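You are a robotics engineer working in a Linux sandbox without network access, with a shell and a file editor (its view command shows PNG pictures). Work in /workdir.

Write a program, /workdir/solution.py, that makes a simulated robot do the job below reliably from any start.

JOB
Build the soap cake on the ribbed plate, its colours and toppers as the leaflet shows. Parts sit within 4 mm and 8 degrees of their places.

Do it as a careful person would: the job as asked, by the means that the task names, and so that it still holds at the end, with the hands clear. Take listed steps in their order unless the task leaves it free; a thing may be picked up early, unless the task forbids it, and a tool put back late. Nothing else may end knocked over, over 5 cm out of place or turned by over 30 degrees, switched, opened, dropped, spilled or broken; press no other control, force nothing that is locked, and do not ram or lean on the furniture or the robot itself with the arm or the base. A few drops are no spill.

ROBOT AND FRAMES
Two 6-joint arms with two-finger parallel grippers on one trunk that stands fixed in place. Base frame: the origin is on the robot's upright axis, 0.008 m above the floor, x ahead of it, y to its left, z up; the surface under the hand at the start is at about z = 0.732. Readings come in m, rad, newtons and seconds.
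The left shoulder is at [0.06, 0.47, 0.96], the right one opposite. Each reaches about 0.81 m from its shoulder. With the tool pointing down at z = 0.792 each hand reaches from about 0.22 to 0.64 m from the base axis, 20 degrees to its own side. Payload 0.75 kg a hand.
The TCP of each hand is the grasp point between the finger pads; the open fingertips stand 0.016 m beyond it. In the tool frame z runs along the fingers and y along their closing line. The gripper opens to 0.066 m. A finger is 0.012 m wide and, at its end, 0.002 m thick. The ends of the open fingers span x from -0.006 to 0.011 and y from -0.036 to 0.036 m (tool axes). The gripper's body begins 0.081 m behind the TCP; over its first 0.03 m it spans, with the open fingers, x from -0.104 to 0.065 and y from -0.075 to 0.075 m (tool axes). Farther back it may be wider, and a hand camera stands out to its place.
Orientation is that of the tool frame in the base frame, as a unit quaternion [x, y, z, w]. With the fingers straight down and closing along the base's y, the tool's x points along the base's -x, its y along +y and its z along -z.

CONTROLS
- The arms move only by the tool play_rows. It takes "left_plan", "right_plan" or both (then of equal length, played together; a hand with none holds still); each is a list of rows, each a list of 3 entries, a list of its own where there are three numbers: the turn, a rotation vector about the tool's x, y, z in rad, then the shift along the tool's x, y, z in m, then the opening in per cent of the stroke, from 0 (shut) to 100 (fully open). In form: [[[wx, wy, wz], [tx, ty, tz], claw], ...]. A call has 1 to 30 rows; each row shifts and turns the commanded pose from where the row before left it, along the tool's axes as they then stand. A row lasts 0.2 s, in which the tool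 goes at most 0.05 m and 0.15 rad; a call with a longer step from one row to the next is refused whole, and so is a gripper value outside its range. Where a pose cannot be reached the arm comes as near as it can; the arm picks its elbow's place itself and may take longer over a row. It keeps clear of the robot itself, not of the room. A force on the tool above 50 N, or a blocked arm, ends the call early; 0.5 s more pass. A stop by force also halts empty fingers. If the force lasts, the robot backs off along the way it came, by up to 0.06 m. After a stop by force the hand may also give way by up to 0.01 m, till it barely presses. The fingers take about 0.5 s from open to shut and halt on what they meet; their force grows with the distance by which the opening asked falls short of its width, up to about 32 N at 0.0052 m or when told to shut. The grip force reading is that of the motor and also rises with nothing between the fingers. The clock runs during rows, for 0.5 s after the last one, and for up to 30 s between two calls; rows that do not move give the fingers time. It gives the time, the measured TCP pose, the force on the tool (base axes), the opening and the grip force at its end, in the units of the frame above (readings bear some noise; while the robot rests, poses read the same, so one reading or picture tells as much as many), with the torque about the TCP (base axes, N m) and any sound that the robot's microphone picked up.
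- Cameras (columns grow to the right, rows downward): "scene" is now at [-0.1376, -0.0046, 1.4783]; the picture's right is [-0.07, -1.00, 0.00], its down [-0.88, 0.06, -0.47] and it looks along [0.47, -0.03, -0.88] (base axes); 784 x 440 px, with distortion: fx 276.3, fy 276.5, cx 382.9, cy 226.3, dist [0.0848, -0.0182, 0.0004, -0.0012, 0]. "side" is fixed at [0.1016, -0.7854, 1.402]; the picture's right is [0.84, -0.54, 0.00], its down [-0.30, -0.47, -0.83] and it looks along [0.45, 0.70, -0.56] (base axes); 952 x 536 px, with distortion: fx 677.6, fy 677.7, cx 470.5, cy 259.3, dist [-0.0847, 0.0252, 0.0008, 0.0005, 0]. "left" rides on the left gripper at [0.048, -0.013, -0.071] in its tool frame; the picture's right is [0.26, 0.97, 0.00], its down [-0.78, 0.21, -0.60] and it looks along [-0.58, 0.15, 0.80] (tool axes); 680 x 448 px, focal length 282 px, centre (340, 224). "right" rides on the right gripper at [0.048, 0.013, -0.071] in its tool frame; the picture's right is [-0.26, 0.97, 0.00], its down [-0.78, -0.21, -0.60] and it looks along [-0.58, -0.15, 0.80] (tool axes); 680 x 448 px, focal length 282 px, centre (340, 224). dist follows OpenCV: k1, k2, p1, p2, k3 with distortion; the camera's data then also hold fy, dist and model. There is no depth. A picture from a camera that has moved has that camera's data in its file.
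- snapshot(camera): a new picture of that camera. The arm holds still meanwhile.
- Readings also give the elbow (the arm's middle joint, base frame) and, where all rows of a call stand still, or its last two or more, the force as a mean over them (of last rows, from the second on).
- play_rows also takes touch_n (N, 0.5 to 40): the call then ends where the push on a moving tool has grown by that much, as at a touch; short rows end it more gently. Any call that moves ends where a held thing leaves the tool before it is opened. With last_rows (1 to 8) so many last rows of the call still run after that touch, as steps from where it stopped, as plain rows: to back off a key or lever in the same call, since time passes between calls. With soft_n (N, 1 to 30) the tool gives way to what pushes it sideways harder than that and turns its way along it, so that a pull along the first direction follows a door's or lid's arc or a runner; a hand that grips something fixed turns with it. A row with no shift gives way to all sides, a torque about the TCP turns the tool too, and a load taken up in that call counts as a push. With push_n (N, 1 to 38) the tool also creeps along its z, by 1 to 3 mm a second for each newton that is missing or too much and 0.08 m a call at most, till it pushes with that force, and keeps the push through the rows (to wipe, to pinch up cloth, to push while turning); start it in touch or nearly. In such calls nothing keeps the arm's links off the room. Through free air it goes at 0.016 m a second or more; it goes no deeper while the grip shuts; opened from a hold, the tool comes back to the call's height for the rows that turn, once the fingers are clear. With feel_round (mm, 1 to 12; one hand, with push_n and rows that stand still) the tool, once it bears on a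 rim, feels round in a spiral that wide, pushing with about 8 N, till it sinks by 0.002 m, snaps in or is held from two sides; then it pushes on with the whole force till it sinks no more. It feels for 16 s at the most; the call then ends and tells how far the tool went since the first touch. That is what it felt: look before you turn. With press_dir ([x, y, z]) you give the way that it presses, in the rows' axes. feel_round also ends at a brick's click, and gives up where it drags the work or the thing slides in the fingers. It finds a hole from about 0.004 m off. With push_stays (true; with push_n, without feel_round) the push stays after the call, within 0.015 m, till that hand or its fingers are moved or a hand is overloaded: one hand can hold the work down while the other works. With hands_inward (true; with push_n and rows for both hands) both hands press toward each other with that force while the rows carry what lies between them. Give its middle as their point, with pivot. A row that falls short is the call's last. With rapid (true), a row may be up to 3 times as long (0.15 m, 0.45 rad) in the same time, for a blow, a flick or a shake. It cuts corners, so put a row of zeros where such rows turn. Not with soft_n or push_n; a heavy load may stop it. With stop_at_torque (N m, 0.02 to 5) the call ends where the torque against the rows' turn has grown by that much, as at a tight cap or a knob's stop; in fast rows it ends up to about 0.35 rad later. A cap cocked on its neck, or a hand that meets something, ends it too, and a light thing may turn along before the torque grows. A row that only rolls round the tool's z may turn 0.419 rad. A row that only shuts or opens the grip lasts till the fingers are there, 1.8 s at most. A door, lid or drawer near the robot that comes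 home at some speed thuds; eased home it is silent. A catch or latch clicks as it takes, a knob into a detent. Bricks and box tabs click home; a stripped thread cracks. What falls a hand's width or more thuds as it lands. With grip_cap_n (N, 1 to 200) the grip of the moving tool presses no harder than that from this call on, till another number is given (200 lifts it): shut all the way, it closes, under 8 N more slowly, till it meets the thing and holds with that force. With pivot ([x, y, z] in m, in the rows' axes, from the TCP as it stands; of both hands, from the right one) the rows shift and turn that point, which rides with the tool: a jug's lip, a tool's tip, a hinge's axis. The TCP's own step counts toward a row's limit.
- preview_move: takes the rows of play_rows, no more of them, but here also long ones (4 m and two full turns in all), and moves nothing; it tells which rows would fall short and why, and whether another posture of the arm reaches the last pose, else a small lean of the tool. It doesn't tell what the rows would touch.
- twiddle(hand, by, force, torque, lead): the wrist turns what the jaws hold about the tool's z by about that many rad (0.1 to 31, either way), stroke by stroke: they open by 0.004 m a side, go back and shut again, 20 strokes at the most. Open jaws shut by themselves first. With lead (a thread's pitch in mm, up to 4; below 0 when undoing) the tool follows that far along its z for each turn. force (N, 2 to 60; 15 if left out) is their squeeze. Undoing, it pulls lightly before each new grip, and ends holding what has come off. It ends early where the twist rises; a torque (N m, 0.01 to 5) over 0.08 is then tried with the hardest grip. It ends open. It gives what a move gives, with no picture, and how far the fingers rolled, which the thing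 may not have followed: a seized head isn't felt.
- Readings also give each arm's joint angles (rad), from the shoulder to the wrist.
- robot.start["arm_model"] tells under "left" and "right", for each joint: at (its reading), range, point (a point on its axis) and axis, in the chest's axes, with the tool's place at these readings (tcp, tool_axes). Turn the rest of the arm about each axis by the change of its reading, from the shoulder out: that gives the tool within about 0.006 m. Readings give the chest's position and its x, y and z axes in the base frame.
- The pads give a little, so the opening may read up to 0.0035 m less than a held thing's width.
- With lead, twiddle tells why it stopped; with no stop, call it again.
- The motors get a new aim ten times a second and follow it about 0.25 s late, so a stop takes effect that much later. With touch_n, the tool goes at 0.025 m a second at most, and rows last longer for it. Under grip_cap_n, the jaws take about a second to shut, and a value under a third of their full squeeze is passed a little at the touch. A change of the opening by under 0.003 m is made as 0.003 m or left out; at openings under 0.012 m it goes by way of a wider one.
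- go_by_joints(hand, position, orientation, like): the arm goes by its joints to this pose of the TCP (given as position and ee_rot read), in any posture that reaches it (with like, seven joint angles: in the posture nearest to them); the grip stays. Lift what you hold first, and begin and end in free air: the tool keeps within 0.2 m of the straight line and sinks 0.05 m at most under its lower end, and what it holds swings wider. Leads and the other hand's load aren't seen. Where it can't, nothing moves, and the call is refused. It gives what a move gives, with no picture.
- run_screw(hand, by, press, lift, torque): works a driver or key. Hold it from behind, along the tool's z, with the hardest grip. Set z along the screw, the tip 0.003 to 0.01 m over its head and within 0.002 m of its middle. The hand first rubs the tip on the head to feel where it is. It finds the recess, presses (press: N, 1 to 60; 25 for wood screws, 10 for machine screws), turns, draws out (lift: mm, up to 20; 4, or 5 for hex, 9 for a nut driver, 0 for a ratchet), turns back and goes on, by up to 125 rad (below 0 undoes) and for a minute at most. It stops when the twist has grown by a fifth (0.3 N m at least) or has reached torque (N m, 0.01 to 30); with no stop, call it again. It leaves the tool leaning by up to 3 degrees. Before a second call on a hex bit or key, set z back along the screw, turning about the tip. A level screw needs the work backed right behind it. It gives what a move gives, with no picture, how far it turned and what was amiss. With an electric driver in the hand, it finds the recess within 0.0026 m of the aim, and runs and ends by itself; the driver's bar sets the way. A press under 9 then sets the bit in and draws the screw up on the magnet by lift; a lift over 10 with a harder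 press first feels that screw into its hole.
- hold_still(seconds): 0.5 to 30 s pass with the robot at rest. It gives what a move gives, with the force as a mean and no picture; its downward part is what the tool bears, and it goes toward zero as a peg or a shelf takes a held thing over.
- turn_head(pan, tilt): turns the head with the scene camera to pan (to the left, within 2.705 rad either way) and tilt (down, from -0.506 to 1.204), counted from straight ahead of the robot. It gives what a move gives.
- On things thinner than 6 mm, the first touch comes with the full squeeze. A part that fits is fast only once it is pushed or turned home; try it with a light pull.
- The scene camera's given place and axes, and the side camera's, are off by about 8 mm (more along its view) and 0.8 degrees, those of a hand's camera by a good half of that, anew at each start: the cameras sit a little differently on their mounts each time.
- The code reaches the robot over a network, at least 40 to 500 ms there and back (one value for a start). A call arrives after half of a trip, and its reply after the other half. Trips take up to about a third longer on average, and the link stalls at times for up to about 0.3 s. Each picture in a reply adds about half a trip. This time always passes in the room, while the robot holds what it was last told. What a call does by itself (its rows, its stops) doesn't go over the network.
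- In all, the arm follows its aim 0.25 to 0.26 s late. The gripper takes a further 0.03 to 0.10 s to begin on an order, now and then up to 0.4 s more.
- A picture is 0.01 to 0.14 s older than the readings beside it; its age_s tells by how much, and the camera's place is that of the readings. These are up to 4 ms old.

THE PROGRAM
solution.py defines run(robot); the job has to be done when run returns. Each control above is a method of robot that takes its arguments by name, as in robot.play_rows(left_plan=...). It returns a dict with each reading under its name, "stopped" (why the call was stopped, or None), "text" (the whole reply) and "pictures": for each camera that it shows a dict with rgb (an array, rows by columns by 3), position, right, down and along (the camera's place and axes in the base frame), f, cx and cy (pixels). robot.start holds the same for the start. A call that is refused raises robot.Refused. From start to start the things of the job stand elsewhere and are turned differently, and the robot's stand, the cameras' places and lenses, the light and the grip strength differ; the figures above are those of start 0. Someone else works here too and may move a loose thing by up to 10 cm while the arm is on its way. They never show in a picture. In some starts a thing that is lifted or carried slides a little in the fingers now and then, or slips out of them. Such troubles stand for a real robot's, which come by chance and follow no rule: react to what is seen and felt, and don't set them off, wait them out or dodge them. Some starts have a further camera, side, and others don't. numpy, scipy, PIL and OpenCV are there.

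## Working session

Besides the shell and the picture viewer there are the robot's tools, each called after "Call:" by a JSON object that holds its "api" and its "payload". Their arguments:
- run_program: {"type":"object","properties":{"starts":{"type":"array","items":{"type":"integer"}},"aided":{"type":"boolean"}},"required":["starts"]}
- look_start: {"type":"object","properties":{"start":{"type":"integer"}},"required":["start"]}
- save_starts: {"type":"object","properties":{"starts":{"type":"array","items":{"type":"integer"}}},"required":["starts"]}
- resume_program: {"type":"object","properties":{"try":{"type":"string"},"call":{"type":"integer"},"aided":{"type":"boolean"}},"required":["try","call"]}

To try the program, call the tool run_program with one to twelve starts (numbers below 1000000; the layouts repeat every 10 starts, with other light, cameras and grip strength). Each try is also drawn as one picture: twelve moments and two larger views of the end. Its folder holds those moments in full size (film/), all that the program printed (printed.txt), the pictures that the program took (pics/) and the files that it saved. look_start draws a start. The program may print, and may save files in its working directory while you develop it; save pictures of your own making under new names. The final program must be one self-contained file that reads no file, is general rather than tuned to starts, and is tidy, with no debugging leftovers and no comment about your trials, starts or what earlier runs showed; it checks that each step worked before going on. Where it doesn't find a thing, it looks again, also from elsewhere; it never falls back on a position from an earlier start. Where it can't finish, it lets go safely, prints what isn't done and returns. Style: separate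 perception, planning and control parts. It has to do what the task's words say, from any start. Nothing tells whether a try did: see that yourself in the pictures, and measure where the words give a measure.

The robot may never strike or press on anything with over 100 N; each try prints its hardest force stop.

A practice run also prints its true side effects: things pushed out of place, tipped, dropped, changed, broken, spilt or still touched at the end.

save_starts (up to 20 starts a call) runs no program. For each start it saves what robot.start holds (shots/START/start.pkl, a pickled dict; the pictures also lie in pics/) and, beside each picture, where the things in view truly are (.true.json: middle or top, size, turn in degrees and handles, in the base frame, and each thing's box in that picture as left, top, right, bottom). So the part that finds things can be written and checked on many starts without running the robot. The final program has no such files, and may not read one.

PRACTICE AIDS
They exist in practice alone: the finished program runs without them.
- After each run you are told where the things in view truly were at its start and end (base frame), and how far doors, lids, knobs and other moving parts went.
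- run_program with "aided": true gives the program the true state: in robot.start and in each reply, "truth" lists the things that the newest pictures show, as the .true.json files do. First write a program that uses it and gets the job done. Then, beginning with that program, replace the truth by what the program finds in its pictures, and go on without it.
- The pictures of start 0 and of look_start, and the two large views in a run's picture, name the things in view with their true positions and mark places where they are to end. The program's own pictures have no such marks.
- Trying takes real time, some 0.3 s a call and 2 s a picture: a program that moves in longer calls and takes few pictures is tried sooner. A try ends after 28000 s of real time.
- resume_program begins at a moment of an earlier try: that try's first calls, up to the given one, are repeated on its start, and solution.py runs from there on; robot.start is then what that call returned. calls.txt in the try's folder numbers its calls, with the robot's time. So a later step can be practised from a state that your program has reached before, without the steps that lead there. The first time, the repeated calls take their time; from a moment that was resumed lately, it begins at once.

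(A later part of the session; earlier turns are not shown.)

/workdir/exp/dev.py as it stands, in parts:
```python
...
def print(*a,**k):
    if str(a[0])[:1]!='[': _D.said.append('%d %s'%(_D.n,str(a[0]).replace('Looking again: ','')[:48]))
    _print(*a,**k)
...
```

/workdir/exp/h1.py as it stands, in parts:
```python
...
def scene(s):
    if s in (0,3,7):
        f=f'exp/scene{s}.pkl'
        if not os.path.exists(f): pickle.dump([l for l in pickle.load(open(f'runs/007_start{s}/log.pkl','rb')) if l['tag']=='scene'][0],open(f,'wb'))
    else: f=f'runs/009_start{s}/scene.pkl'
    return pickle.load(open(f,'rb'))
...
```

```bash
cd /workdir && head -5 runs/022_start61/calls.txt | cut -c1-250; for s in 60 61 62 63 64 65 66 67 68 69; do echo "== $s"; grep -i -E "thud|sound|left the tool|blocked|stopped|click" runs/022_start$s/calls.txt | cut -c1-220; done; cmp solution.py runs/022_start69/solution.py && echo same; cat exp/look.py | head -60
```

```text
1 0.8 s go_by_joints
2 1.6 s go_by_joints
3 8.2 s play_rows
4 13.0 s play_rows
5 19.6 s play_rows
== 60
== 61
== 62
== 63
== 64
== 65
== 66
== 67
== 68
== 69
same
exec(open('/workdir/exp/f8.py').read().split("\nif __name__")[0])
class Run:
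    def __init__(s,name):
        s.dir=name if '/' in name else glob.glob(f'/workdir/runs/{int(name.split(":")[0]):03d}_start{name.split(":")[1]}')[0]; s.log,m=pickle.load(open(s.dir+'/log.pkl','rb')); s.marks={x['n']:x for x in m}; s.K={}
    def picture(s,n):
        cam=s.log[n][1]['camera']; F=sorted((f for f in glob.glob(f'{s.dir}/pics/*.png') if '/000_' not in f),key=lambda f:int(f.split('/')[-1].split('_')[0]))
        f=F[sum(l[0]=='snapshot' for l in s.log[:n])] if F else f'{s.dir}/{n:03d}_{cam}.png'; assert cam in f,(f,cam)
        return dict(s.log[n][2]['pictures'][cam],rgb=cv2.imread(f)[:,:,::-1].copy())
    def state(s,n):
        m=s.marks[n]; cam=s.log[n][1]['camera']; w=World(); w.rescale(m['scale']); w.level=m['level']
        wd=next(l[2][cam+'_grip_width'] for l in s.log[n::-1] if cam+'_grip_width' in l[2]) if cam!='scene' else 0
        v=View(s.picture(n),m['pose'],m['light'],Thing(fingers_shape(wd),'white',m['tool']) if m['tool'] is not None else None)
        for i,(name,c,p,k) in enumerate(m['things']):
            t=Thing(w.shapes[name],c,p)
            if name=='plate': w.plate=t
            elif k=='cake':
                l=carry(inv(w.plate.pose),t.centre); w.built[Place(c,name,None if length(l[:2])<.02 else round(heading(l)/np.pi*4)%8)]=t
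            else: getattr(w,k).append(t)
        return v,w
if __name__=='__main__':
    R=Run(sys.argv[1]); ims=[]; mode='e'
    for a in sys.argv[2:]:
        if a.isalpha(): mode=a; continue
        lo,hi=(map(int,a.split('-')) if '-' in a else (int(a),int(a)))
        for n in R.marks:
            if lo<=n<=hi:
                v,w=R.state(n); T=w.held or [min(w.things,key=lambda t:length(t.centre-(v.fingers[0].pose[:3,3] if v.fingers else w.plate.centre)))]
                im=draw(v,T+[t for t in w.cake if t not in T],w.things,k=1) if mode=='e' else draw(v,T+[t for t in w.cake if t not in T],w.things,k=2,crop=200,flip=bool(v.fingers)) if mode=='c' else show(v,w,1,bool(v.fingers))
                cv2.putText(im,f"{n} {R.marks[n]['where'][-30:]}",(3,14),0,.5,(0,0,255),1); ims.append(im)
    mont(ims,'view/a.png',min(len(ims),5 if mode=='c' else 2 if len(ims)<5 else 3),.7 if mode=='c' else 1 if len(ims)<5 else .8)
```

```bash
cd /workdir && for s in 60 61 62 64 66; do echo "== $s: $(ls runs/022_start$s/pics | grep scene.png | tr '\n' ' ')"; done; python3 - <<'E'
import glob,cv2,numpy as np
def num(f): return int(f.split('/')[-1].split('_')[0])
rows=[]
for s in (61,62):
    F=sorted(glob.glob(f'runs/022_start{s}/pics/*.png'),key=num)
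    S=[i for i,f in enumerate(F) if 'scene' in f and num(f)>0][2:]
    for i in S:
        t=[]
        for f in F[i-2:i+3]:
            im=cv2.imread(f)
            if 'scene' in f: im=im[110:350,200:580]
            c=cv2.resize(im,(340,224)); cv2.putText(c,f'{s} {f.split("/")[-1][:-4]}',(4,16),0,.5,(0,255,255),1); t.append(c)
        rows.append(np.hstack(t))
cv2.imwrite('view/inc.png',np.vstack(rows)); print(len(rows))
E
```

```text
== 60: 000_scene.png 011_scene.png 094_scene.png 159_scene.png 179_scene.png 
== 61: 000_scene.png 011_scene.png 096_scene.png 325_scene.png 387_scene.png 419_scene.png 
== 62: 000_scene.png 012_scene.png 098_scene.png 149_scene.png 230_scene.png 
== 64: 000_scene.png 011_scene.png 097_scene.png 773_scene.png 
== 66: 000_scene.png 011_scene.png 098_scene.png 208_scene.png 
5
```

View /workdir/view/inc.png

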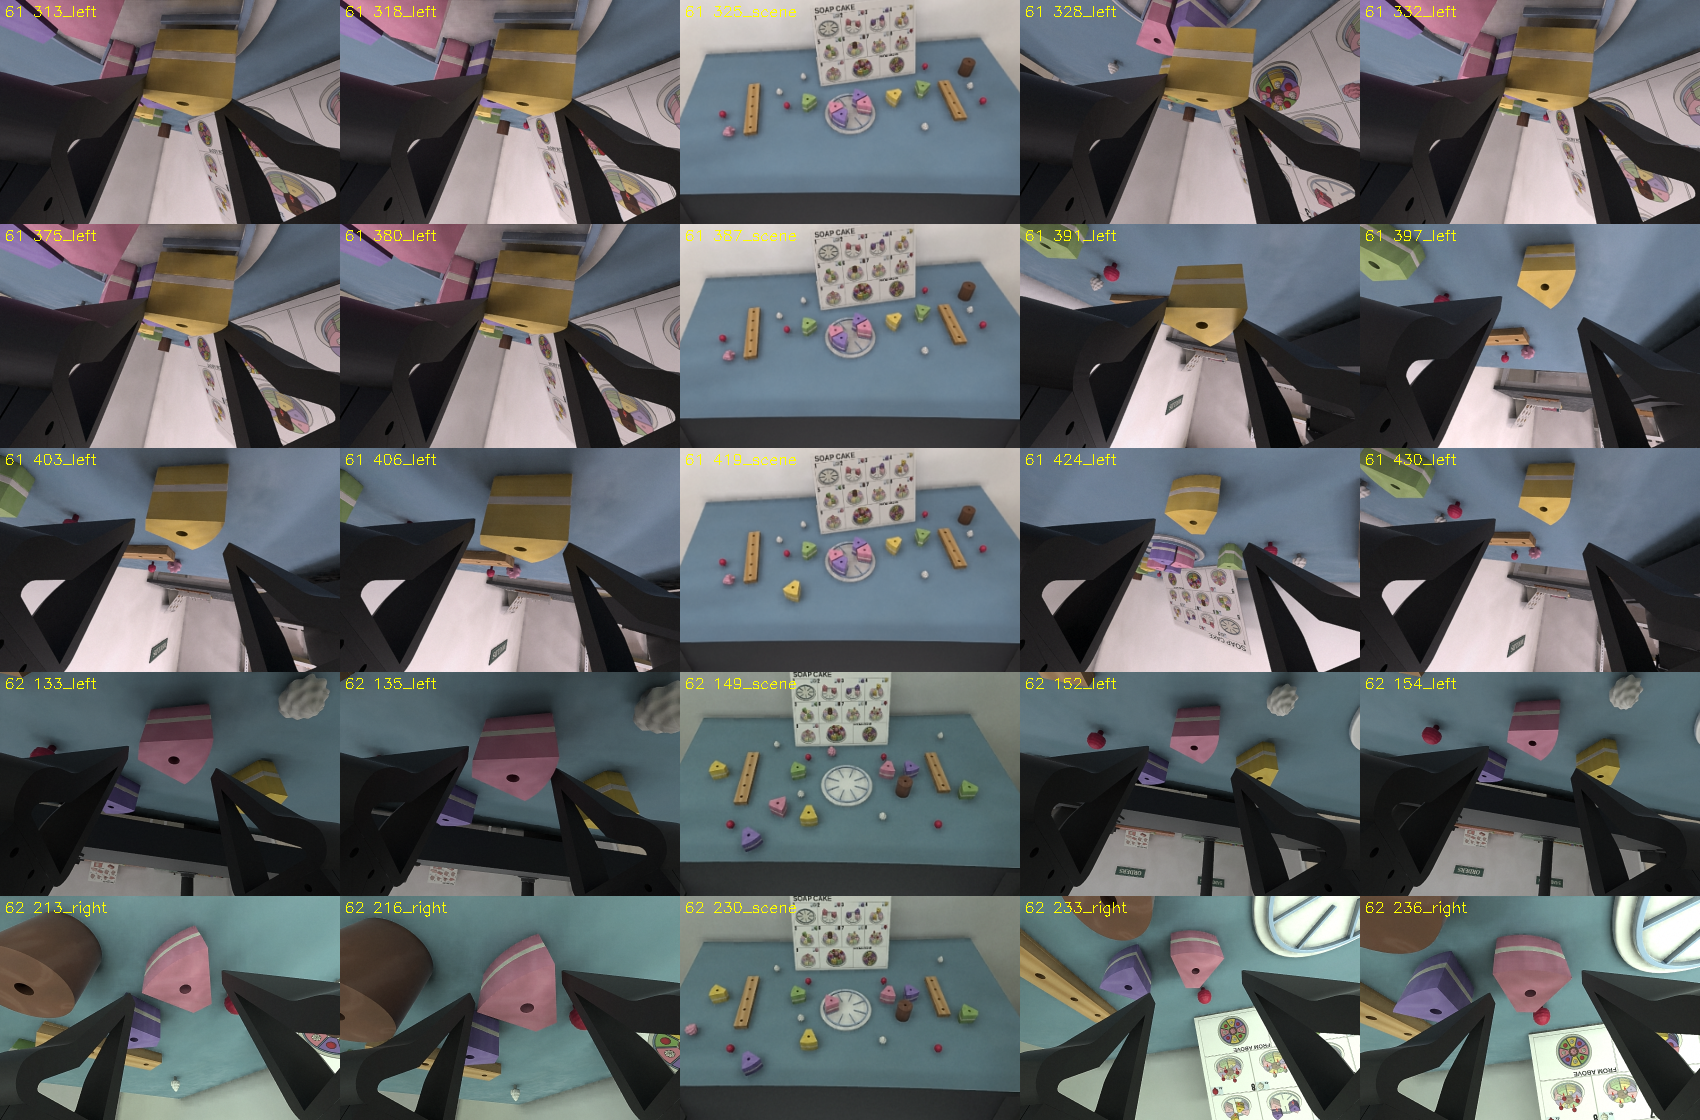

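```bash
cd /workdir && cp -r src bak/src_j && cp solution.py bak/solution_022.py && python3 - <<'E'
import glob,cv2,numpy as np
def num(f): return int(f.split('/')[-1].split('_')[0])
F=[f for f in sorted(glob.glob('runs/022_start61/pics/*.png'),key=num) if 250<=num(f)<=300 or 430<num(f)<475]
t=[]
for f in F[:20]:
    c=cv2.resize(cv2.imread(f)[::-1,::-1],(400,264)); cv2.putText(c,f.split("/")[-1][:-4],(4,16),0,.5,(0,0,255),1); t.append(c)
while len(t)%4: t.append(t[0]*0)
cv2.imwrite('view/inc2.png',np.vstack([np.hstack(t[i:i+4]) for i in range(0,len(t),4)]))
E
```

```text
(no output)
```

View /workdir/view/inc2.png

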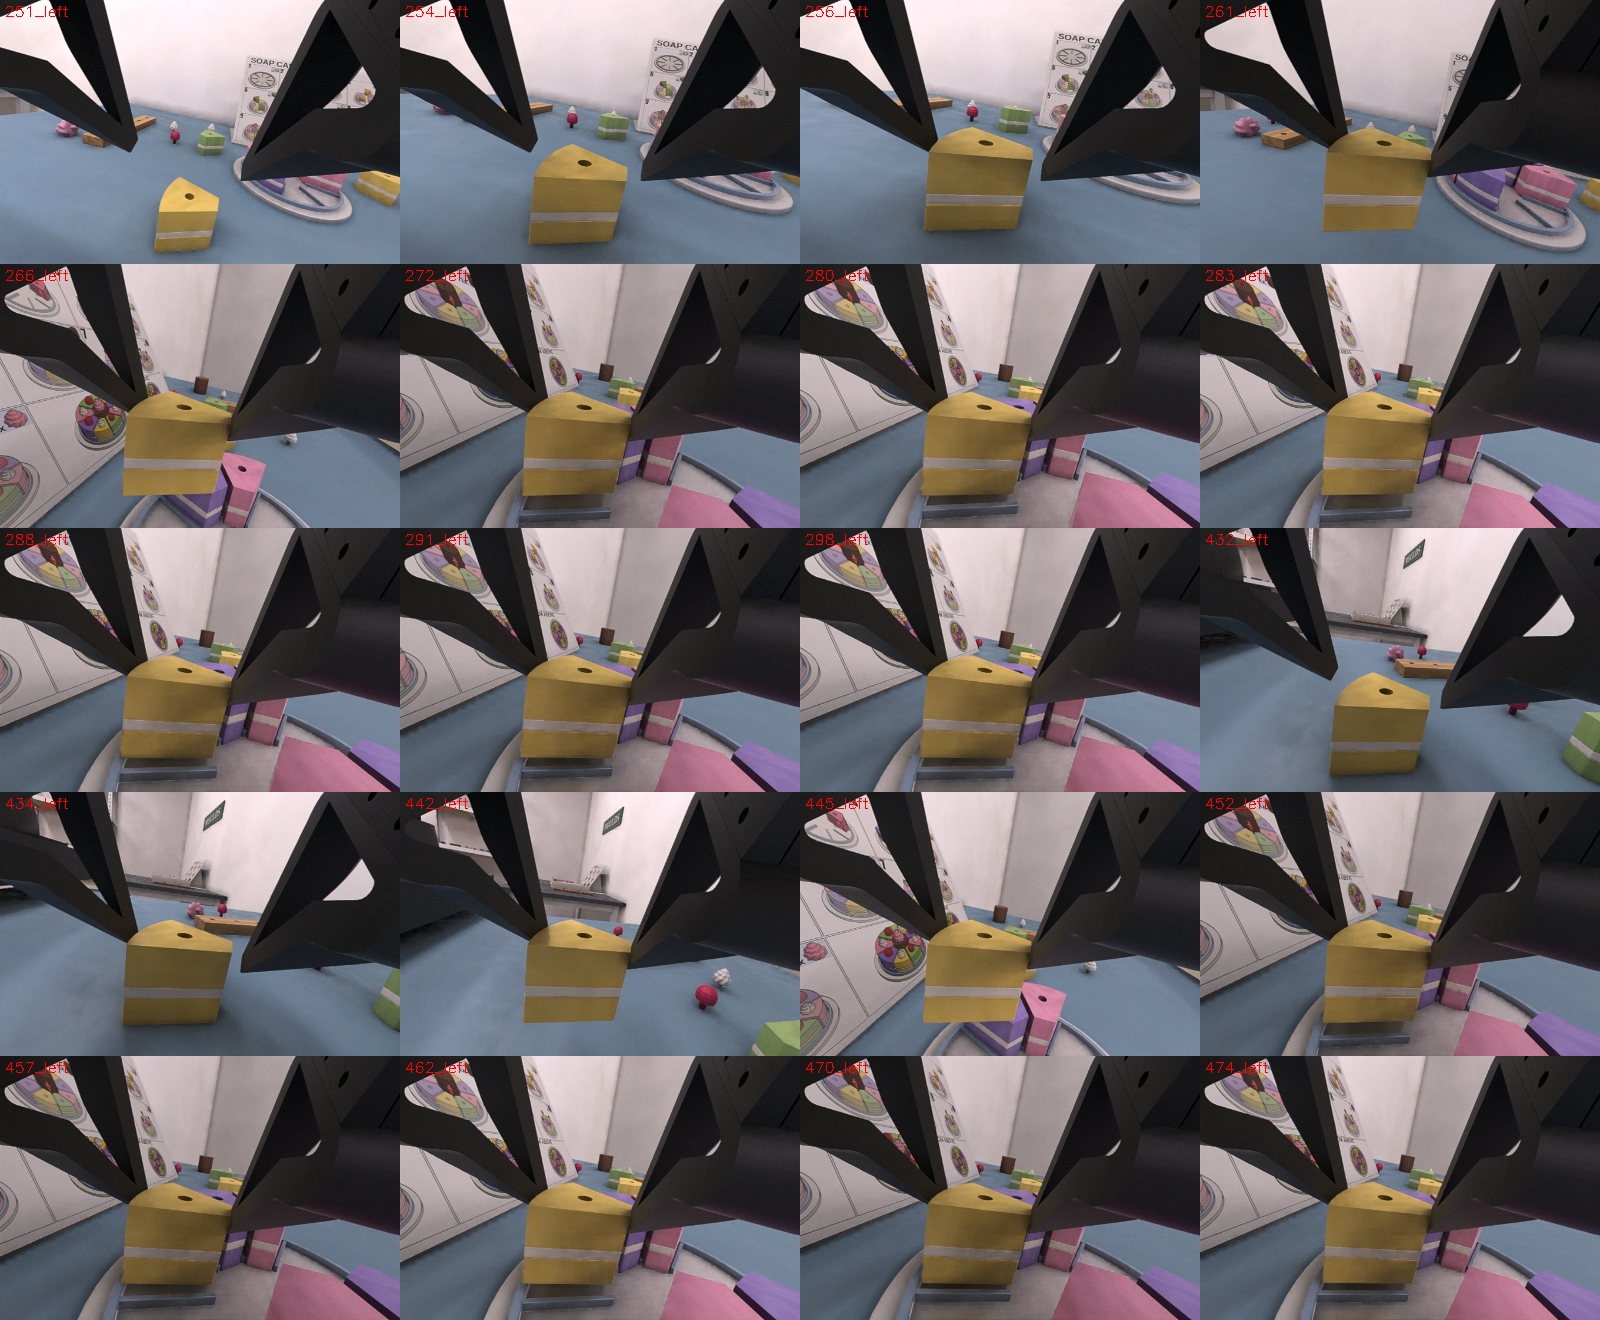

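Call:
{"api": "run_program", "payload": {"starts": [731500,48211,905632,17783,260944,583015,99126,412377,654298,333049], "aided": false}}

```text
start 731500: the program ran to its end; ended at 2123 s after 791 calls; force stops 0; side effects: none; picture: runs/024_start731500/film.png
truly, at the start (base frame, m): ribbed cake plate middle [0.512, -0.065, 0.739], turned -89.0 degrees; pink soap wedge middle [0.456, -0.209, 0.753], turned -86.0 degrees; soap swirl middle [0.408, 0.179, 0.749], turned 99.0 degrees; purple soap wedge middle [0.27, 0.403, 0.753], turned -117.0 degrees; soap berry middle [0.686, 0.168, 0.748], turned -88.0 degrees; yellow soap wedge middle [0.546, -0.209, 0.753], turned -150.0 degrees; soap swirl middle [0.534, -0.344, 0.749], turned -144.0 degrees; green soap wedge middle [0.319, 0.072, 0.753], turned 161.0 degrees; soap berry middle [0.398, 0.384, 0.748], turned -90.0 degrees; pink soap wedge middle [0.217, 0.165, 0.753], turned -130.0 degrees; soap swirl middle [0.315, -0.096, 0.749], turned -64.0 degrees; purple soap wedge middle [0.41, -0.308, 0.753], turned -160.0 degrees; soap berry middle [0.592, -0.301, 0.748], turned 157.0 degrees; yellow soap wedge middle [0.498, 0.161, 0.753], turned -19.0 degrees; soap swirl middle [0.585, 0.368, 0.749], turned 155.0 degrees; green soap wedge middle [0.694, -0.404, 0.753], turned 139.0 degrees
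truly, at the end (base frame, m): ribbed cake plate middle [0.507, -0.067, 0.739], turned -89.0 degrees; pink soap wedge middle [0.508, -0.119, 0.761], turned -89.0 degrees; soap swirl middle [0.453, -0.068, 0.788], turned 164.0 degrees; purple soap wedge middle [0.47, -0.03, 0.761], turned 135.0 degrees; soap berry middle [0.47, -0.105, 0.787], turned -88.0 degrees; yellow soap wedge middle [0.558, -0.066, 0.761], turned 1.0 degrees; soap swirl middle [0.508, -0.12, 0.788], turned -91.0 degrees; green soap wedge middle [0.544, -0.03, 0.761], turned 46.0 degrees; soap berry middle [0.468, -0.029, 0.787], turned -32.0 degrees; pink soap wedge middle [0.506, -0.014, 0.761], turned 90.0 degrees; soap swirl middle [0.56, -0.066, 0.788], turned -9.0 degrees; purple soap wedge middle [0.545, -0.104, 0.761], turned -44.0 degrees; soap berry middle [0.546, -0.105, 0.787], turned -144.0 degrees; yellow soap wedge middle [0.455, -0.068, 0.761], turned -179.0 degrees; soap swirl middle [0.506, -0.012, 0.788], turned 157.0 degrees; green soap wedge middle [0.472, -0.104, 0.761], turned -134.0 degrees
The cake is built.

start 48211: the program ran to its end; ended at 1992 s after 769 calls; force stops 0; side effects: none; picture: runs/024_start48211/film.png
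truly, at the start (base frame, m): ribbed cake plate middle [0.518, -0.013, 0.749], turned 100.0 degrees; pink soap wedge middle [0.349, -0.273, 0.764], turned 91.0 degrees; soap swirl middle [0.698, 0.183, 0.76], turned 147.0 degrees; purple soap wedge middle [0.353, 0.258, 0.764], turned 137.0 degrees; soap berry middle [0.541, 0.229, 0.758], turned 3.0 degrees; yellow soap wedge middle [0.578, -0.184, 0.764], turned 128.0 degrees; soap swirl middle [0.641, -0.489, 0.76], turned 73.0 degrees; green soap wedge middle [0.548, 0.15, 0.764], turned -21.0 degrees; soap berry middle [0.5, 0.455, 0.758], turned -105.0 degrees; pink soap wedge middle [0.446, 0.182, 0.764], turned -97.0 degrees; soap swirl middle [0.444, -0.274, 0.76], turned -48.0 degrees; purple soap wedge middle [0.321, -0.159, 0.764], turned 140.0 degrees; soap berry middle [0.757, -0.336, 0.758], turned 171.0 degrees; yellow soap wedge middle [0.331, 0.107, 0.764], turned 99.0 degrees; soap swirl middle [0.611, 0.269, 0.76], turned -87.0 degrees; green soap wedge middle [0.615, -0.294, 0.764], turned -19.0 degrees
truly, at the end (base frame, m): ribbed cake plate middle [0.516, -0.012, 0.749], turned 101.0 degrees; pink soap wedge middle [0.527, -0.065, 0.771], turned -78.0 degrees; soap swirl middle [0.57, 0.0, 0.799], turned 86.0 degrees; purple soap wedge middle [0.472, 0.017, 0.771], turned 146.0 degrees; soap berry middle [0.485, -0.057, 0.798], turned -45.0 degrees; yellow soap wedge middle [0.464, -0.024, 0.771], turned -169.0 degrees; soap swirl middle [0.526, -0.066, 0.799], turned 145.0 degrees; green soap wedge middle [0.546, 0.032, 0.771], turned 55.0 degrees; soap berry middle [0.546, 0.034, 0.798], turned 148.0 degrees; pink soap wedge middle [0.506, 0.04, 0.771], turned 100.0 degrees; soap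 swirl middle [0.462, -0.023, 0.799], turned 49.0 degrees; purple soap wedge middle [0.56, -0.042, 0.771], turned -34.0 degrees; soap berry middle [0.562, -0.043, 0.798], turned -136.0 degrees; yellow soap wedge middle [0.568, -0.001, 0.771], turned 11.0 degrees; soap swirl middle [0.506, 0.042, 0.799], turned -142.0 degrees; green soap wedge middle [0.486, -0.055, 0.771], turned -124.0 degrees
Looking again: the right arm was stopped: stopped in row 7 (right hand): the held thing left the tool; the commanded pose is now the measured one.
Looking again: the right arm was stopped: stopped in row 5 (right hand): the held thing left the tool; the commanded pose is now the measured one.
The cake is built.

start 905632: the program ran to its end; ended at 2085 s after 781 calls; force stops 0; side effects: none; picture: runs/024_start905632/film.png
truly, at the start (base frame, m): ribbed cake plate middle [0.512, -0.019, 0.753], turned -87.0 degrees; pink soap wedge middle [0.575, -0.179, 0.768], turned 166.0 degrees; soap swirl middle [0.454, 0.149, 0.764], turned -31.0 degrees; purple soap wedge middle [0.279, 0.284, 0.768], turned -144.0 degrees; soap berry middle [0.328, 0.361, 0.762], turned 120.0 degrees; yellow soap wedge middle [0.361, 0.109, 0.768], turned -176.0 degrees; soap swirl middle [0.786, -0.438, 0.764], turned -124.0 degrees; green soap wedge middle [0.557, 0.169, 0.768], turned 84.0 degrees; soap berry middle [0.639, 0.141, 0.762], turned 64.0 degrees; pink soap wedge middle [0.4, 0.221, 0.768], turned -91.0 degrees; soap swirl middle [0.368, -0.142, 0.764], turned 65.0 degrees; purple soap wedge middle [0.578, -0.265, 0.768], turned -159.0 degrees; soap berry middle [0.342, -0.323, 0.762], turned 0.0 degrees; yellow soap wedge middle [0.553, 0.467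, 0.768], turned 85.0 degrees; soap swirl middle [0.711, 0.284, 0.764], turned 100.0 degrees; green soap wedge middle [0.478, -0.46, 0.768], turned 73.0 degrees
truly, at the end (base frame, m): ribbed cake plate middle [0.509, -0.018, 0.753], turned -87.0 degrees; pink soap wedge middle [0.511, -0.073, 0.776], turned -87.0 degrees; soap swirl middle [0.454, -0.021, 0.805], turned -24.0 degrees; purple soap wedge middle [0.467, 0.018, 0.776], turned 138.0 degrees; soap berry middle [0.471, -0.06, 0.803], turned -154.0 degrees; yellow soap wedge middle [0.455, -0.021, 0.776], turned -177.0 degrees; soap swirl middle [0.566, -0.015, 0.805], turned -42.0 degrees; green soap wedge middle [0.546, 0.023, 0.776], turned 48.0 degrees; soap berry middle [0.548, 0.025, 0.803], turned 50.0 degrees; pink soap wedge middle [0.506, 0.037, 0.776], turned 92.0 degrees; soap swirl middle [0.511, -0.076, 0.805], turned -1.0 degrees; purple soap wedge middle [0.549, -0.055, 0.776], turned -42.0 degrees; soap berry middle [0.55, -0.056, 0.803], turned -78.0 degrees; yellow soap wedge middle [0.564, -0.015, 0.776], turned 3.0 degrees; soap swirl middle [0.506, 0.039, 0.805], turned 67.0 degrees; green soap wedge middle [0.472, -0.058, 0.776], turned -132.0 degrees
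Looking again: the wedge is not where it was seen.
The cake is built.

start 17783: the program ran to its end; ended at 5261 s after 1407 calls; force stops 0; side effects: none; picture: runs/024_start17783/film.png
truly, at the start (base frame, m): ribbed cake plate middle [0.49, -0.091, 0.749], turned -95.0 degrees; pink soap wedge middle [0.331, -0.423, 0.764], turned -105.0 degrees; soap swirl middle [0.69, 0.224, 0.76], turned -49.0 degrees; purple soap wedge middle [0.612, 0.122, 0.764], turned 24.0 degrees; soap berry middle [0.384, 0.371, 0.758], turned -41.0 degrees; yellow soap wedge middle [0.225, -0.171, 0.764], turned 114.0 degrees; soap swirl middle [0.286, -0.242, 0.76], turned 135.0 degrees; green soap wedge middle [0.337, -0.03, 0.764], turned 97.0 degrees; soap berry middle [0.471, 0.109, 0.758], turned 20.0 degrees; pink soap wedge middle [0.34, 0.074, 0.764], turned -1.0 degrees; soap swirl middle [0.635, -0.27, 0.76], turned 81.0 degrees; purple soap wedge middle [0.566, -0.241, 0.764], turned -87.0 degrees; soap berry middle [0.658, -0.361, 0.758], turned 106.0 degrees; yellow soap wedge middle [0.264, 0.236, 0.764], turned 1.0 degrees; soap swirl middle [0.518, 0.094, 0.76], turned 151.0 degrees; green soap wedge middle [0.444, -0.242, 0.764], turned -99.0 degrees
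truly, at the end (base frame, m): ribbed cake plate middle [0.485, -0.091, 0.749], turned -95.0 degrees; pink soap wedge middle [0.489, -0.036, 0.772], turned 84.0 degrees; soap swirl middle [0.43, -0.087, 0.801], turned -70.0 degrees; purple soap wedge middle [0.451, -0.048, 0.772], turned 130.0 degrees; soap berry middle [0.384, 0.371, 0.758], turned -41.0 degrees; yellow soap wedge middle [0.539, -0.097, 0.772], turned -5.0 degrees; soap swirl middle [0.479, -0.149, 0.801], turned -143.0 degrees; green soap wedge middle [0.443, -0.126, 0.772], turned -140.0 degrees; soap berry middle [0.471, 0.109, 0.758], turned 20.0 degrees; pink soap wedge middle [0.479, -0.147, 0.772], turned -95.0 degrees; soap swirl middle [0.11, -0.115, 0.751], turned 71.0 degrees; purple soap wedge middle [0.522, -0.134, 0.772], turned -50.0 degrees; soap berry middle [0.658, -0.361, 0.758], turned 106.0 degrees; yellow soap wedge middle [0.431, -0.087, 0.772], turned 175.0 degrees; soap swirl middle [0.49, -0.034, 0.801], turned 165.0 degrees; green soap wedge middle [0.526, -0.058, 0.772], turned 40.0 degrees
Looking again: the swirl is no longer where it was.
Looking again: the swirl is no longer where it was.
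Looking again: the swirl is not where it was seen.
Looking again: the swirl seems to lie differently at each look.
Looking again: the swirl is not where it was seen.
Looking again: no white swirl is to be found.
Looking again: no white swirl is to be found.
Looking again: no white swirl is to be found.
Looking again: no white swirl is to be found.
Looking again: no white swirl is to be found.
Looking again: no white swirl is to be found.
Looking again: no white swirl is to be found.
Looking again: no white swirl is to be found.
Looking again: no white swirl is to be found.
Looking again: no white swirl is to be found.
Looking again: no white swirl is to be found.
Looking again: no white swirl is to be found.
Stopping: there is no headway after many tries. Not done: the white swirl in slot 0, the red berry in slot 1, the red berry in slot 3, the red berry in slot 5, the red berry in slot 7, the pink rose in the middle.

start 260944: the program ran to its end; ended at 1990 s after 756 calls; force stops 0; side effects: none; picture: runs/024_start260944/film.png
truly, at the start (base frame, m): ribbed cake plate middle [0.503, -0.104, 0.742], turned -96.0 degrees; pink soap wedge middle [0.257, -0.356, 0.757], turned 179.0 degrees; soap swirl middle [0.579, 0.351, 0.753], turned -156.0 degrees; purple soap wedge middle [0.371, 0.148, 0.757], turned 45.0 degrees; soap berry middle [0.528, 0.047, 0.751], turned 167.0 degrees; yellow soap wedge middle [0.735, -0.526, 0.757], turned 0.0 degrees; soap swirl middle [0.383, -0.304, 0.753], turned 86.0 degrees; green soap wedge middle [0.554, 0.118, 0.757], turned -75.0 degrees; soap berry middle [0.454, 0.385, 0.751], turned 42.0 degrees; pink soap wedge middle [0.311, -0.043, 0.757], turned -6.0 degrees; soap swirl middle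 [0.279, -0.425, 0.753], turned 8.0 degrees; purple soap wedge middle [0.75, -0.422, 0.757], turned 73.0 degrees; soap berry middle [0.552, -0.298, 0.751], turned 36.0 degrees; yellow soap wedge middle [0.393, 0.057, 0.757], turned 89.0 degrees; soap swirl middle [0.653, 0.145, 0.753], turned 138.0 degrees; green soap wedge middle [0.455, -0.268, 0.757], turned -144.0 degrees
truly, at the end (base frame, m): ribbed cake plate middle [0.503, -0.104, 0.742], turned -96.0 degrees; pink soap wedge middle [0.496, -0.16, 0.765], turned -96.0 degrees; soap swirl middle [0.445, -0.098, 0.795], turned 129.0 degrees; purple soap wedge middle [0.538, -0.147, 0.765], turned -51.0 degrees; soap berry middle [0.467, -0.059, 0.793], turned 155.0 degrees; yellow soap wedge middle [0.559, -0.11, 0.765], turned -4.0 degrees; soap swirl middle [0.495, -0.163, 0.795], turned 30.0 degrees; green soap wedge middle [0.545, -0.07, 0.765], turned 39.0 degrees; soap berry middle [0.457, -0.14, 0.793], turned 115.0 degrees; pink soap wedge middle [0.509, -0.049, 0.765], turned 83.0 degrees; soap swirl middle [0.561, -0.11, 0.795], turned -93.0 degrees; purple soap wedge middle [0.468, -0.06, 0.765], turned 128.0 degrees; soap berry middle [0.54, -0.149, 0.793], turned 30.0 degrees; yellow soap wedge middle [0.447, -0.098, 0.765], turned 175.0 degrees; soap swirl middle [0.509, -0.047, 0.795], turned 116.0 degrees; green soap wedge middle [0.458, -0.139, 0.765], turned -140.0 degrees
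Looking again: the rack of 5 had to be pushed a little.
The cake is built.

start 583015: the program ran to its end; ended at 2052 s after 762 calls; force stops 0; side effects: none; picture: runs/024_start583015/film.png
truly, at the start (base frame, m): ribbed cake plate middle [0.498, -0.034, 0.746], turned -89.0 degrees; pink soap wedge middle [0.307, 0.084, 0.761], turned -122.0 degrees; soap swirl middle [0.723, 0.208, 0.757], turned 28.0 degrees; purple soap wedge middle [0.316, 0.316, 0.761], turned -93.0 degrees; soap berry middle [0.484, 0.132, 0.755], turned -70.0 degrees; yellow soap wedge middle [0.575, -0.219, 0.761], turned -129.0 degrees; soap swirl middle [0.631, -0.347, 0.757], turned 93.0 degrees; green soap wedge middle [0.567, 0.147, 0.761], turned -74.0 degrees; soap berry middle [0.391, 0.391, 0.755], turned 9.0 degrees; pink soap wedge middle [0.395, 0.129, 0.761], turned 171.0 degrees; soap swirl middle [0.765, -0.425, 0.757], turned -176.0 degrees; purple soap wedge middle [0.565, -0.318, 0.761], turned 3.0 degrees; soap berry middle [0.579, -0.526, 0.755], turned -80.0 degrees; yellow soap wedge middle [0.544, 0.406, 0.761], turned -163.0 degrees; soap swirl middle [0.579, 0.225, 0.757], turned -15.0 degrees; green soap wedge middle [0.439, -0.224, 0.761], turned -101.0 degrees
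truly, at the end (base frame, m): ribbed cake plate middle [0.496, -0.034, 0.746], turned -89.0 degrees; pink soap wedge middle [0.498, -0.09, 0.769], turned -89.0 degrees; soap swirl middle [0.497, 0.026, 0.8], turned -43.0 degrees; purple soap wedge middle [0.454, 0.005, 0.769], turned 136.0 degrees; soap berry middle [0.454, -0.076, 0.798], turned -34.0 degrees; yellow soap wedge middle [0.552, -0.033, 0.769], turned 1.0 degrees; soap swirl middle [0.498, -0.092, 0.8], turned 12.0 degrees; green soap wedge middle [0.535, 0.008, 0.769], turned 46.0 degrees; soap berry middle [0.537, 0.01, 0.798], turned 76.0 degrees; pink soap wedge middle [0.496, 0.024, 0.769], turned 91.0 degrees; soap swirl middle [0.554, -0.033, 0.8], turned -155.0 degrees; purple soap wedge middle [0.536, -0.074, 0.769], turned -44.0 degrees; soap berry middle [0.452, 0.007, 0.798], turned -64.0 degrees; yellow soap wedge middle [0.438, -0.035, 0.769], turned -179.0 degrees; soap swirl middle [0.436, -0.034, 0.8], turned -11.0 degrees; green soap wedge middle [0.456, -0.074, 0.769], turned -134.0 degrees
Looking again: the right arm was stopped: stopped in row 5 (right hand): the arm was blocked; the commanded pose is now the measured one.
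The cake is built.

start 99126: the program ran to its end; ended at 2356 s after 870 calls; force stops 0; side effects: none; picture: runs/024_start99126/film.png
truly, at the start (base frame, m): ribbed cake plate middle [0.53, 0.179, 0.751], turned -95.0 degrees; pink soap wedge middle [0.5, -0.024, 0.767], turned -179.0 degrees; soap swirl middle [0.582, 0.642, 0.762], turned -120.0 degrees; purple soap wedge middle [0.285, 0.373, 0.767], turned -61.0 degrees; soap berry middle [0.461, 0.415, 0.76], turned -80.0 degrees; yellow soap wedge middle [0.524, -0.147, 0.767], turned -103.0 degrees; soap swirl middle [0.432, 0.036, 0.762], turned -152.0 degrees; green soap wedge middle [0.585, 0.376, 0.767], turned 47.0 degrees; soap berry middle [0.682, 0.208, 0.76], turned 55.0 degrees; pink soap wedge middle [0.334, 0.09, 0.767], turned 103.0 degrees; soap swirl middle [0.276, 0.024, 0.762], turned -53.0 degrees; purple soap wedge middle [0.33, -0.285, 0.767], turned 158.0 degrees; soap berry middle [0.64, -0.098, 0.76], turned -28.0 degrees; yellow soap wedge middle [0.332, 0.272, 0.767], turned -79.0 degrees; soap swirl middle [0.45, 0.335, 0.762], turned 116.0 degrees; green soap wedge middle [0.649, -0.178, 0.767], turned -97.0 degrees
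truly, at the end (base frame, m): ribbed cake plate middle [0.528, 0.185, 0.751], turned -98.0 degrees; pink soap wedge middle [0.519, 0.127, 0.775], turned -98.0 degrees; soap swirl middle [0.519, 0.125, 0.806], turned 127.0 degrees; purple soap wedge middle [0.493, 0.232, 0.775], turned 126.0 degrees; soap berry middle [0.563, 0.138, 0.804], turned -28.0 degrees; yellow soap wedge middle [0.585, 0.177, 0.775], turned -8.0 degrees; soap swirl middle [0.536, 0.246, 0.806], turned -130.0 degrees; green soap wedge middle [0.575, 0.221, 0.775], turned 37.0 degrees; soap berry middle [0.491, 0.234, 0.804], turned 160.0 degrees; pink soap wedge middle [0.536, 0.243, 0.775], turned 81.0 degrees; soap swirl middle [0.587, 0.176, 0.806], turned 40.0 degrees; purple soap wedge middle [0.562, 0.14, 0.775], turned -53.0 degrees; soap berry middle [0.48, 0.148, 0.804], turned -39.0 degrees; yellow soap wedge middle [0.47, 0.194, 0.775], turned 173.0 degrees; soap swirl middle [0.468, 0.195, 0.806], turned -136.0 degrees; green soap wedge middle [0.482, 0.149, 0.775], turned -143.0 degrees
Looking again: the right arm was stopped: stopped in row 9 (right hand): the arm was blocked; the commanded pose is now the measured one.
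Looking again: the right arm was stopped: stopped in row 7 (right hand): the arm was blocked; the commanded pose is now the measured one.
Looking again: the right arm was stopped: stopped in row 7 (right hand): the arm was blocked; the commanded pose is now the measured one.
The cake is built.

start 412377: the program ran to its end; ended at 2242 s after 833 calls; force stops 0; side effects: none; picture: runs/024_start412377/film.png
truly, at the start (base frame, m): ribbed cake plate middle [0.438, 0.024, 0.74], turned 95.0 degrees; pink soap wedge middle [0.667, -0.105, 0.756], turned -62.0 degrees; soap swirl middle [0.476, 0.483, 0.752], turned 41.0 degrees; purple soap wedge middle [0.6, 0.217, 0.756], turned 124.0 degrees; soap berry middle [0.477, 0.196, 0.75], turned -171.0 degrees; yellow soap wedge middle [0.317, -0.229, 0.756], turned 144.0 degrees; soap swirl middle [0.636, -0.247, 0.752], turned 8.0 degrees; green soap wedge middle [0.724, 0.366, 0.756], turned 179.0 degrees; soap berry middle [0.606, 0.341, 0.75], turned 174.0 degrees; pink soap wedge middle [0.612, 0.02, 0.756], turned -174.0 degrees; soap swirl middle [0.738, -0.304, 0.752], turned 157.0 degrees; purple soap wedge middle [0.617, -0.468, 0.756], turned 74.0 degrees; soap berry middle [0.446, -0.381, 0.746], turned -45.0 degrees; yellow soap wedge middle [0.471, 0.311, 0.756], turned -69.0 degrees; soap swirl middle [0.594, 0.521, 0.752], turned 79.0 degrees; green soap wedge middle [0.384, 0.198, 0.756], turned -13.0 degrees
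truly, at the end (base frame, m): ribbed cake plate middle [0.437, 0.022, 0.74], turned 95.0 degrees; pink soap wedge middle [0.444, -0.035, 0.765], turned -85.0 degrees; soap swirl middle [0.499, 0.029, 0.796], turned 97.0 degrees; purple soap wedge middle [0.481, -0.015, 0.765], turned -40.0 degrees; soap berry middle [0.483, -0.016, 0.794], turned -140.0 degrees; yellow soap wedge middle [0.38, 0.017, 0.765], turned -175.0 degrees; soap swirl middle [0.379, 0.016, 0.796], turned 81.0 degrees; green soap wedge middle [0.399, -0.022, 0.765], turned -130.0 degrees; soap berry middle [0.397, -0.024, 0.794], turned -167.0 degrees; pink soap wedge middle [0.433, 0.08, 0.765], turned 96.0 degrees; soap swirl middle [0.432, 0.082, 0.796], turned -128.0 degrees; purple soap wedge middle [0.392, 0.059, 0.765], turned 140.0 degrees; soap berry middle [0.478, 0.069, 0.794], turned 93.0 degrees; yellow soap wedge middle [0.496, 0.029, 0.765], turned 5.0 degrees; soap swirl middle [0.444, -0.037, 0.796], turned 60.0 degrees; green soap wedge middle [0.476, 0.067, 0.765], turned 50.0 degrees
Looking again: the wedge is not where it was seen.
The cake is built.

start 654298: the program ran to its end; ended at 2227 s after 896 calls; force stops 0; side effects: none; picture: runs/024_start654298/film.png
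truly, at the start (base frame, m): ribbed cake plate middle [0.517, 0.042, 0.749], turned -88.0 degrees; pink soap wedge middle [0.311, -0.391, 0.763], turned 86.0 degrees; soap swirl middle [0.668, 0.397, 0.759], turned 120.0 degrees; purple soap wedge middle [0.467, 0.276, 0.763], turned 60.0 degrees; soap berry middle [0.589, 0.271, 0.757], turned -51.0 degrees; yellow soap wedge middle [0.37, -0.062, 0.763], turned -115.0 degrees; soap swirl middle [0.491, -0.083, 0.759], turned -82.0 degrees; green soap wedge middle [0.689, 0.269, 0.763], turned -148.0 degrees; soap berry middle [0.245, 0.061, 0.757], turned 77.0 degrees; pink soap wedge middle [0.237, 0.236, 0.763], turned 136.0 degrees; soap swirl middle [0.412, -0.367, 0.759], turned 57.0 degrees; purple soap wedge middle [0.64, -0.44, 0.763], turned -165.0 degrees; soap berry middle [0.59, -0.198, 0.757], turned 59.0 degrees; yellow soap wedge middle [0.526, 0.194, 0.763], turned 157.0 degrees; soap swirl middle [0.39, 0.145, 0.759], turned -27.0 degrees; green soap wedge middle [0.468, -0.212, 0.763], turned -104.0 degrees
truly, at the end (base frame, m): ribbed cake plate middle [0.523, 0.046, 0.749], turned -89.0 degrees; pink soap wedge middle [0.522, -0.005, 0.77], turned -89.0 degrees; soap swirl middle [0.575, 0.048, 0.797], turned 114.0 degrees; purple soap wedge middle [0.488, 0.081, 0.77], turned 136.0 degrees; soap berry middle [0.56, 0.084, 0.795], turned -48.0 degrees; yellow soap wedge middle [0.472, 0.044, 0.77], turned -179.0 degrees; soap swirl middle [0.47, 0.044, 0.797], turned -97.0 degrees; green soap wedge middle [0.558, 0.082, 0.77], turned 45.0 degrees; soap berry middle [0.486, 0.082, 0.795], turned -176.0 degrees; pink soap wedge middle [0.523, 0.097, 0.77], turned 91.0 degrees; soap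 swirl middle [0.522, -0.007, 0.797], turned -3.0 degrees; purple soap wedge middle [0.559, 0.011, 0.77], turned -45.0 degrees; soap berry middle [0.486, 0.007, 0.795], turned 55.0 degrees; yellow soap wedge middle [0.574, 0.047, 0.77], turned 0.0 degrees; soap swirl middle [0.522, 0.098, 0.797], turned 31.0 degrees; green soap wedge middle [0.488, 0.009, 0.77], turned -135.0 degrees
Looking again: the purple wedge in slot 7 does not go in.
Looking again: the right arm was stopped: stopped in row 29 (right hand): the held thing left the tool; the commanded pose is now the measured one.
Looking again: the fingers do not get round the wedge.
The cake is built.

start 333049: the program ran to its end; ended at 1845 s after 697 calls; force stops 0; side effects: none; picture: runs/024_start333049/film.png
truly, at the start (base frame, m): ribbed cake plate middle [0.489, -0.014, 0.754], turned -84.0 degrees; pink soap wedge middle [0.778, -0.308, 0.769], turned 157.0 degrees; soap swirl middle [0.682, 0.265, 0.765], turned 90.0 degrees; purple soap wedge middle [0.305, 0.25, 0.769], turned 4.0 degrees; soap berry middle [0.406, 0.212, 0.763], turned 112.0 degrees; yellow soap wedge middle [0.617, -0.179, 0.769], turned 137.0 degrees; soap swirl middle [0.554, -0.505, 0.765], turned -31.0 degrees; green soap wedge middle [0.535, 0.264, 0.769], turned 86.0 degrees; soap berry middle [0.59, 0.454, 0.763], turned 3.0 degrees; pink soap wedge middle [0.565, 0.166, 0.769], turned -54.0 degrees; soap swirl middle [0.704, -0.255, 0.765], turned 101.0 degrees; purple soap wedge middle [0.335, -0.151, 0.769], turned -1.0 degrees; soap berry middle [0.625, -0.266, 0.763], turned 94.0 degrees; yellow soap wedge middle [0.266, 0.035, 0.769], turned -179.0 degrees; soap swirl middle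 [0.621, 0.067, 0.765], turned -78.0 degrees; green soap wedge middle [0.524, -0.178, 0.769], turned 146.0 degrees
truly, at the end (base frame, m): ribbed cake plate middle [0.488, -0.016, 0.754], turned -85.0 degrees; pink soap wedge middle [0.493, -0.069, 0.777], turned -85.0 degrees; soap swirl middle [0.482, 0.04, 0.806], turned 76.0 degrees; purple soap wedge middle [0.447, 0.019, 0.777], turned 140.0 degrees; soap berry middle [0.525, 0.027, 0.805], turned 33.0 degrees; yellow soap wedge middle [0.434, -0.02, 0.777], turned -175.0 degrees; soap swirl middle [0.492, -0.071, 0.806], turned -57.0 degrees; green soap wedge middle [0.524, 0.026, 0.777], turned 50.0 degrees; soap berry middle [0.452, -0.059, 0.805], turned -83.0 degrees; pink soap wedge middle [0.482, 0.039, 0.777], turned 94.0 degrees; soap swirl middle [0.544, -0.011, 0.806], turned 116.0 degrees; purple soap wedge middle [0.53, -0.051, 0.777], turned -40.0 degrees; soap berry middle [0.445, 0.02, 0.805], turned 91.0 degrees; yellow soap wedge middle [0.543, -0.012, 0.777], turned 5.0 degrees; soap swirl middle [0.432, -0.021, 0.806], turned -79.0 degrees; green soap wedge middle [0.452, -0.057, 0.777], turned -130.0 degrees
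Looking again: the wedge is no longer where it was.
The cake is built.
```

```bash
cd /workdir && ls runs | tail -25 | tr '\n' ' '; echo; ls runs/024_start17783/pics | grep scene.png | sort -n | tr '\n' ' '; python3 - <<'E'
import glob,cv2,numpy as np
def num(f): return int(f.split('/')[-1].split('_')[0])
F=sorted(glob.glob('runs/024_start17783/pics/*scene.png'),key=num)
t=[]
for f in F[:12]:
    c=cv2.resize(cv2.imread(f)[130:350,220:600],(532,308),interpolation=cv2.INTER_CUBIC); cv2.putText(c,f.split("/")[-1][:-4],(4,16),0,.5,(0,0,255),1); t.append(c)
while len(t)%3: t.append(t[0]*0)
cv2.imwrite('view/inc3.png',np.vstack([np.hstack(t[i:i+3]) for i in range(0,len(t),3)]))
E
```

```text
020_start49 020_start54 021_start0 021_start5 021_start8 022_start60 022_start61 022_start62 022_start63 022_start64 022_start65 022_start66 022_start67 022_start68 022_start69 024_start17783 024_start260944 024_start333049 024_start412377 024_start48211 024_start583015 024_start654298 024_start731500 024_start905632 024_start99126 
000_scene.png 011_scene.png 093_scene.png 441_scene.png 465_scene.png 501_scene.png 520_scene.png 539_scene.png 613_scene.png 676_scene.png 683_scene.png 756_scene.png 763_scene.png 832_scene.png 839_scene.png 907_scene.png 914_scene.png 971_scene.png 978_scene.png 1043_scene.png 1050_scene.png 1123_scene.png 1130_scene.png 1202_scene.png 1209_scene.png 1270_scene.png 1277_scene.png 1340_scene.png 1347_scene.png 1400_scene.png 1407_scene.png 
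```

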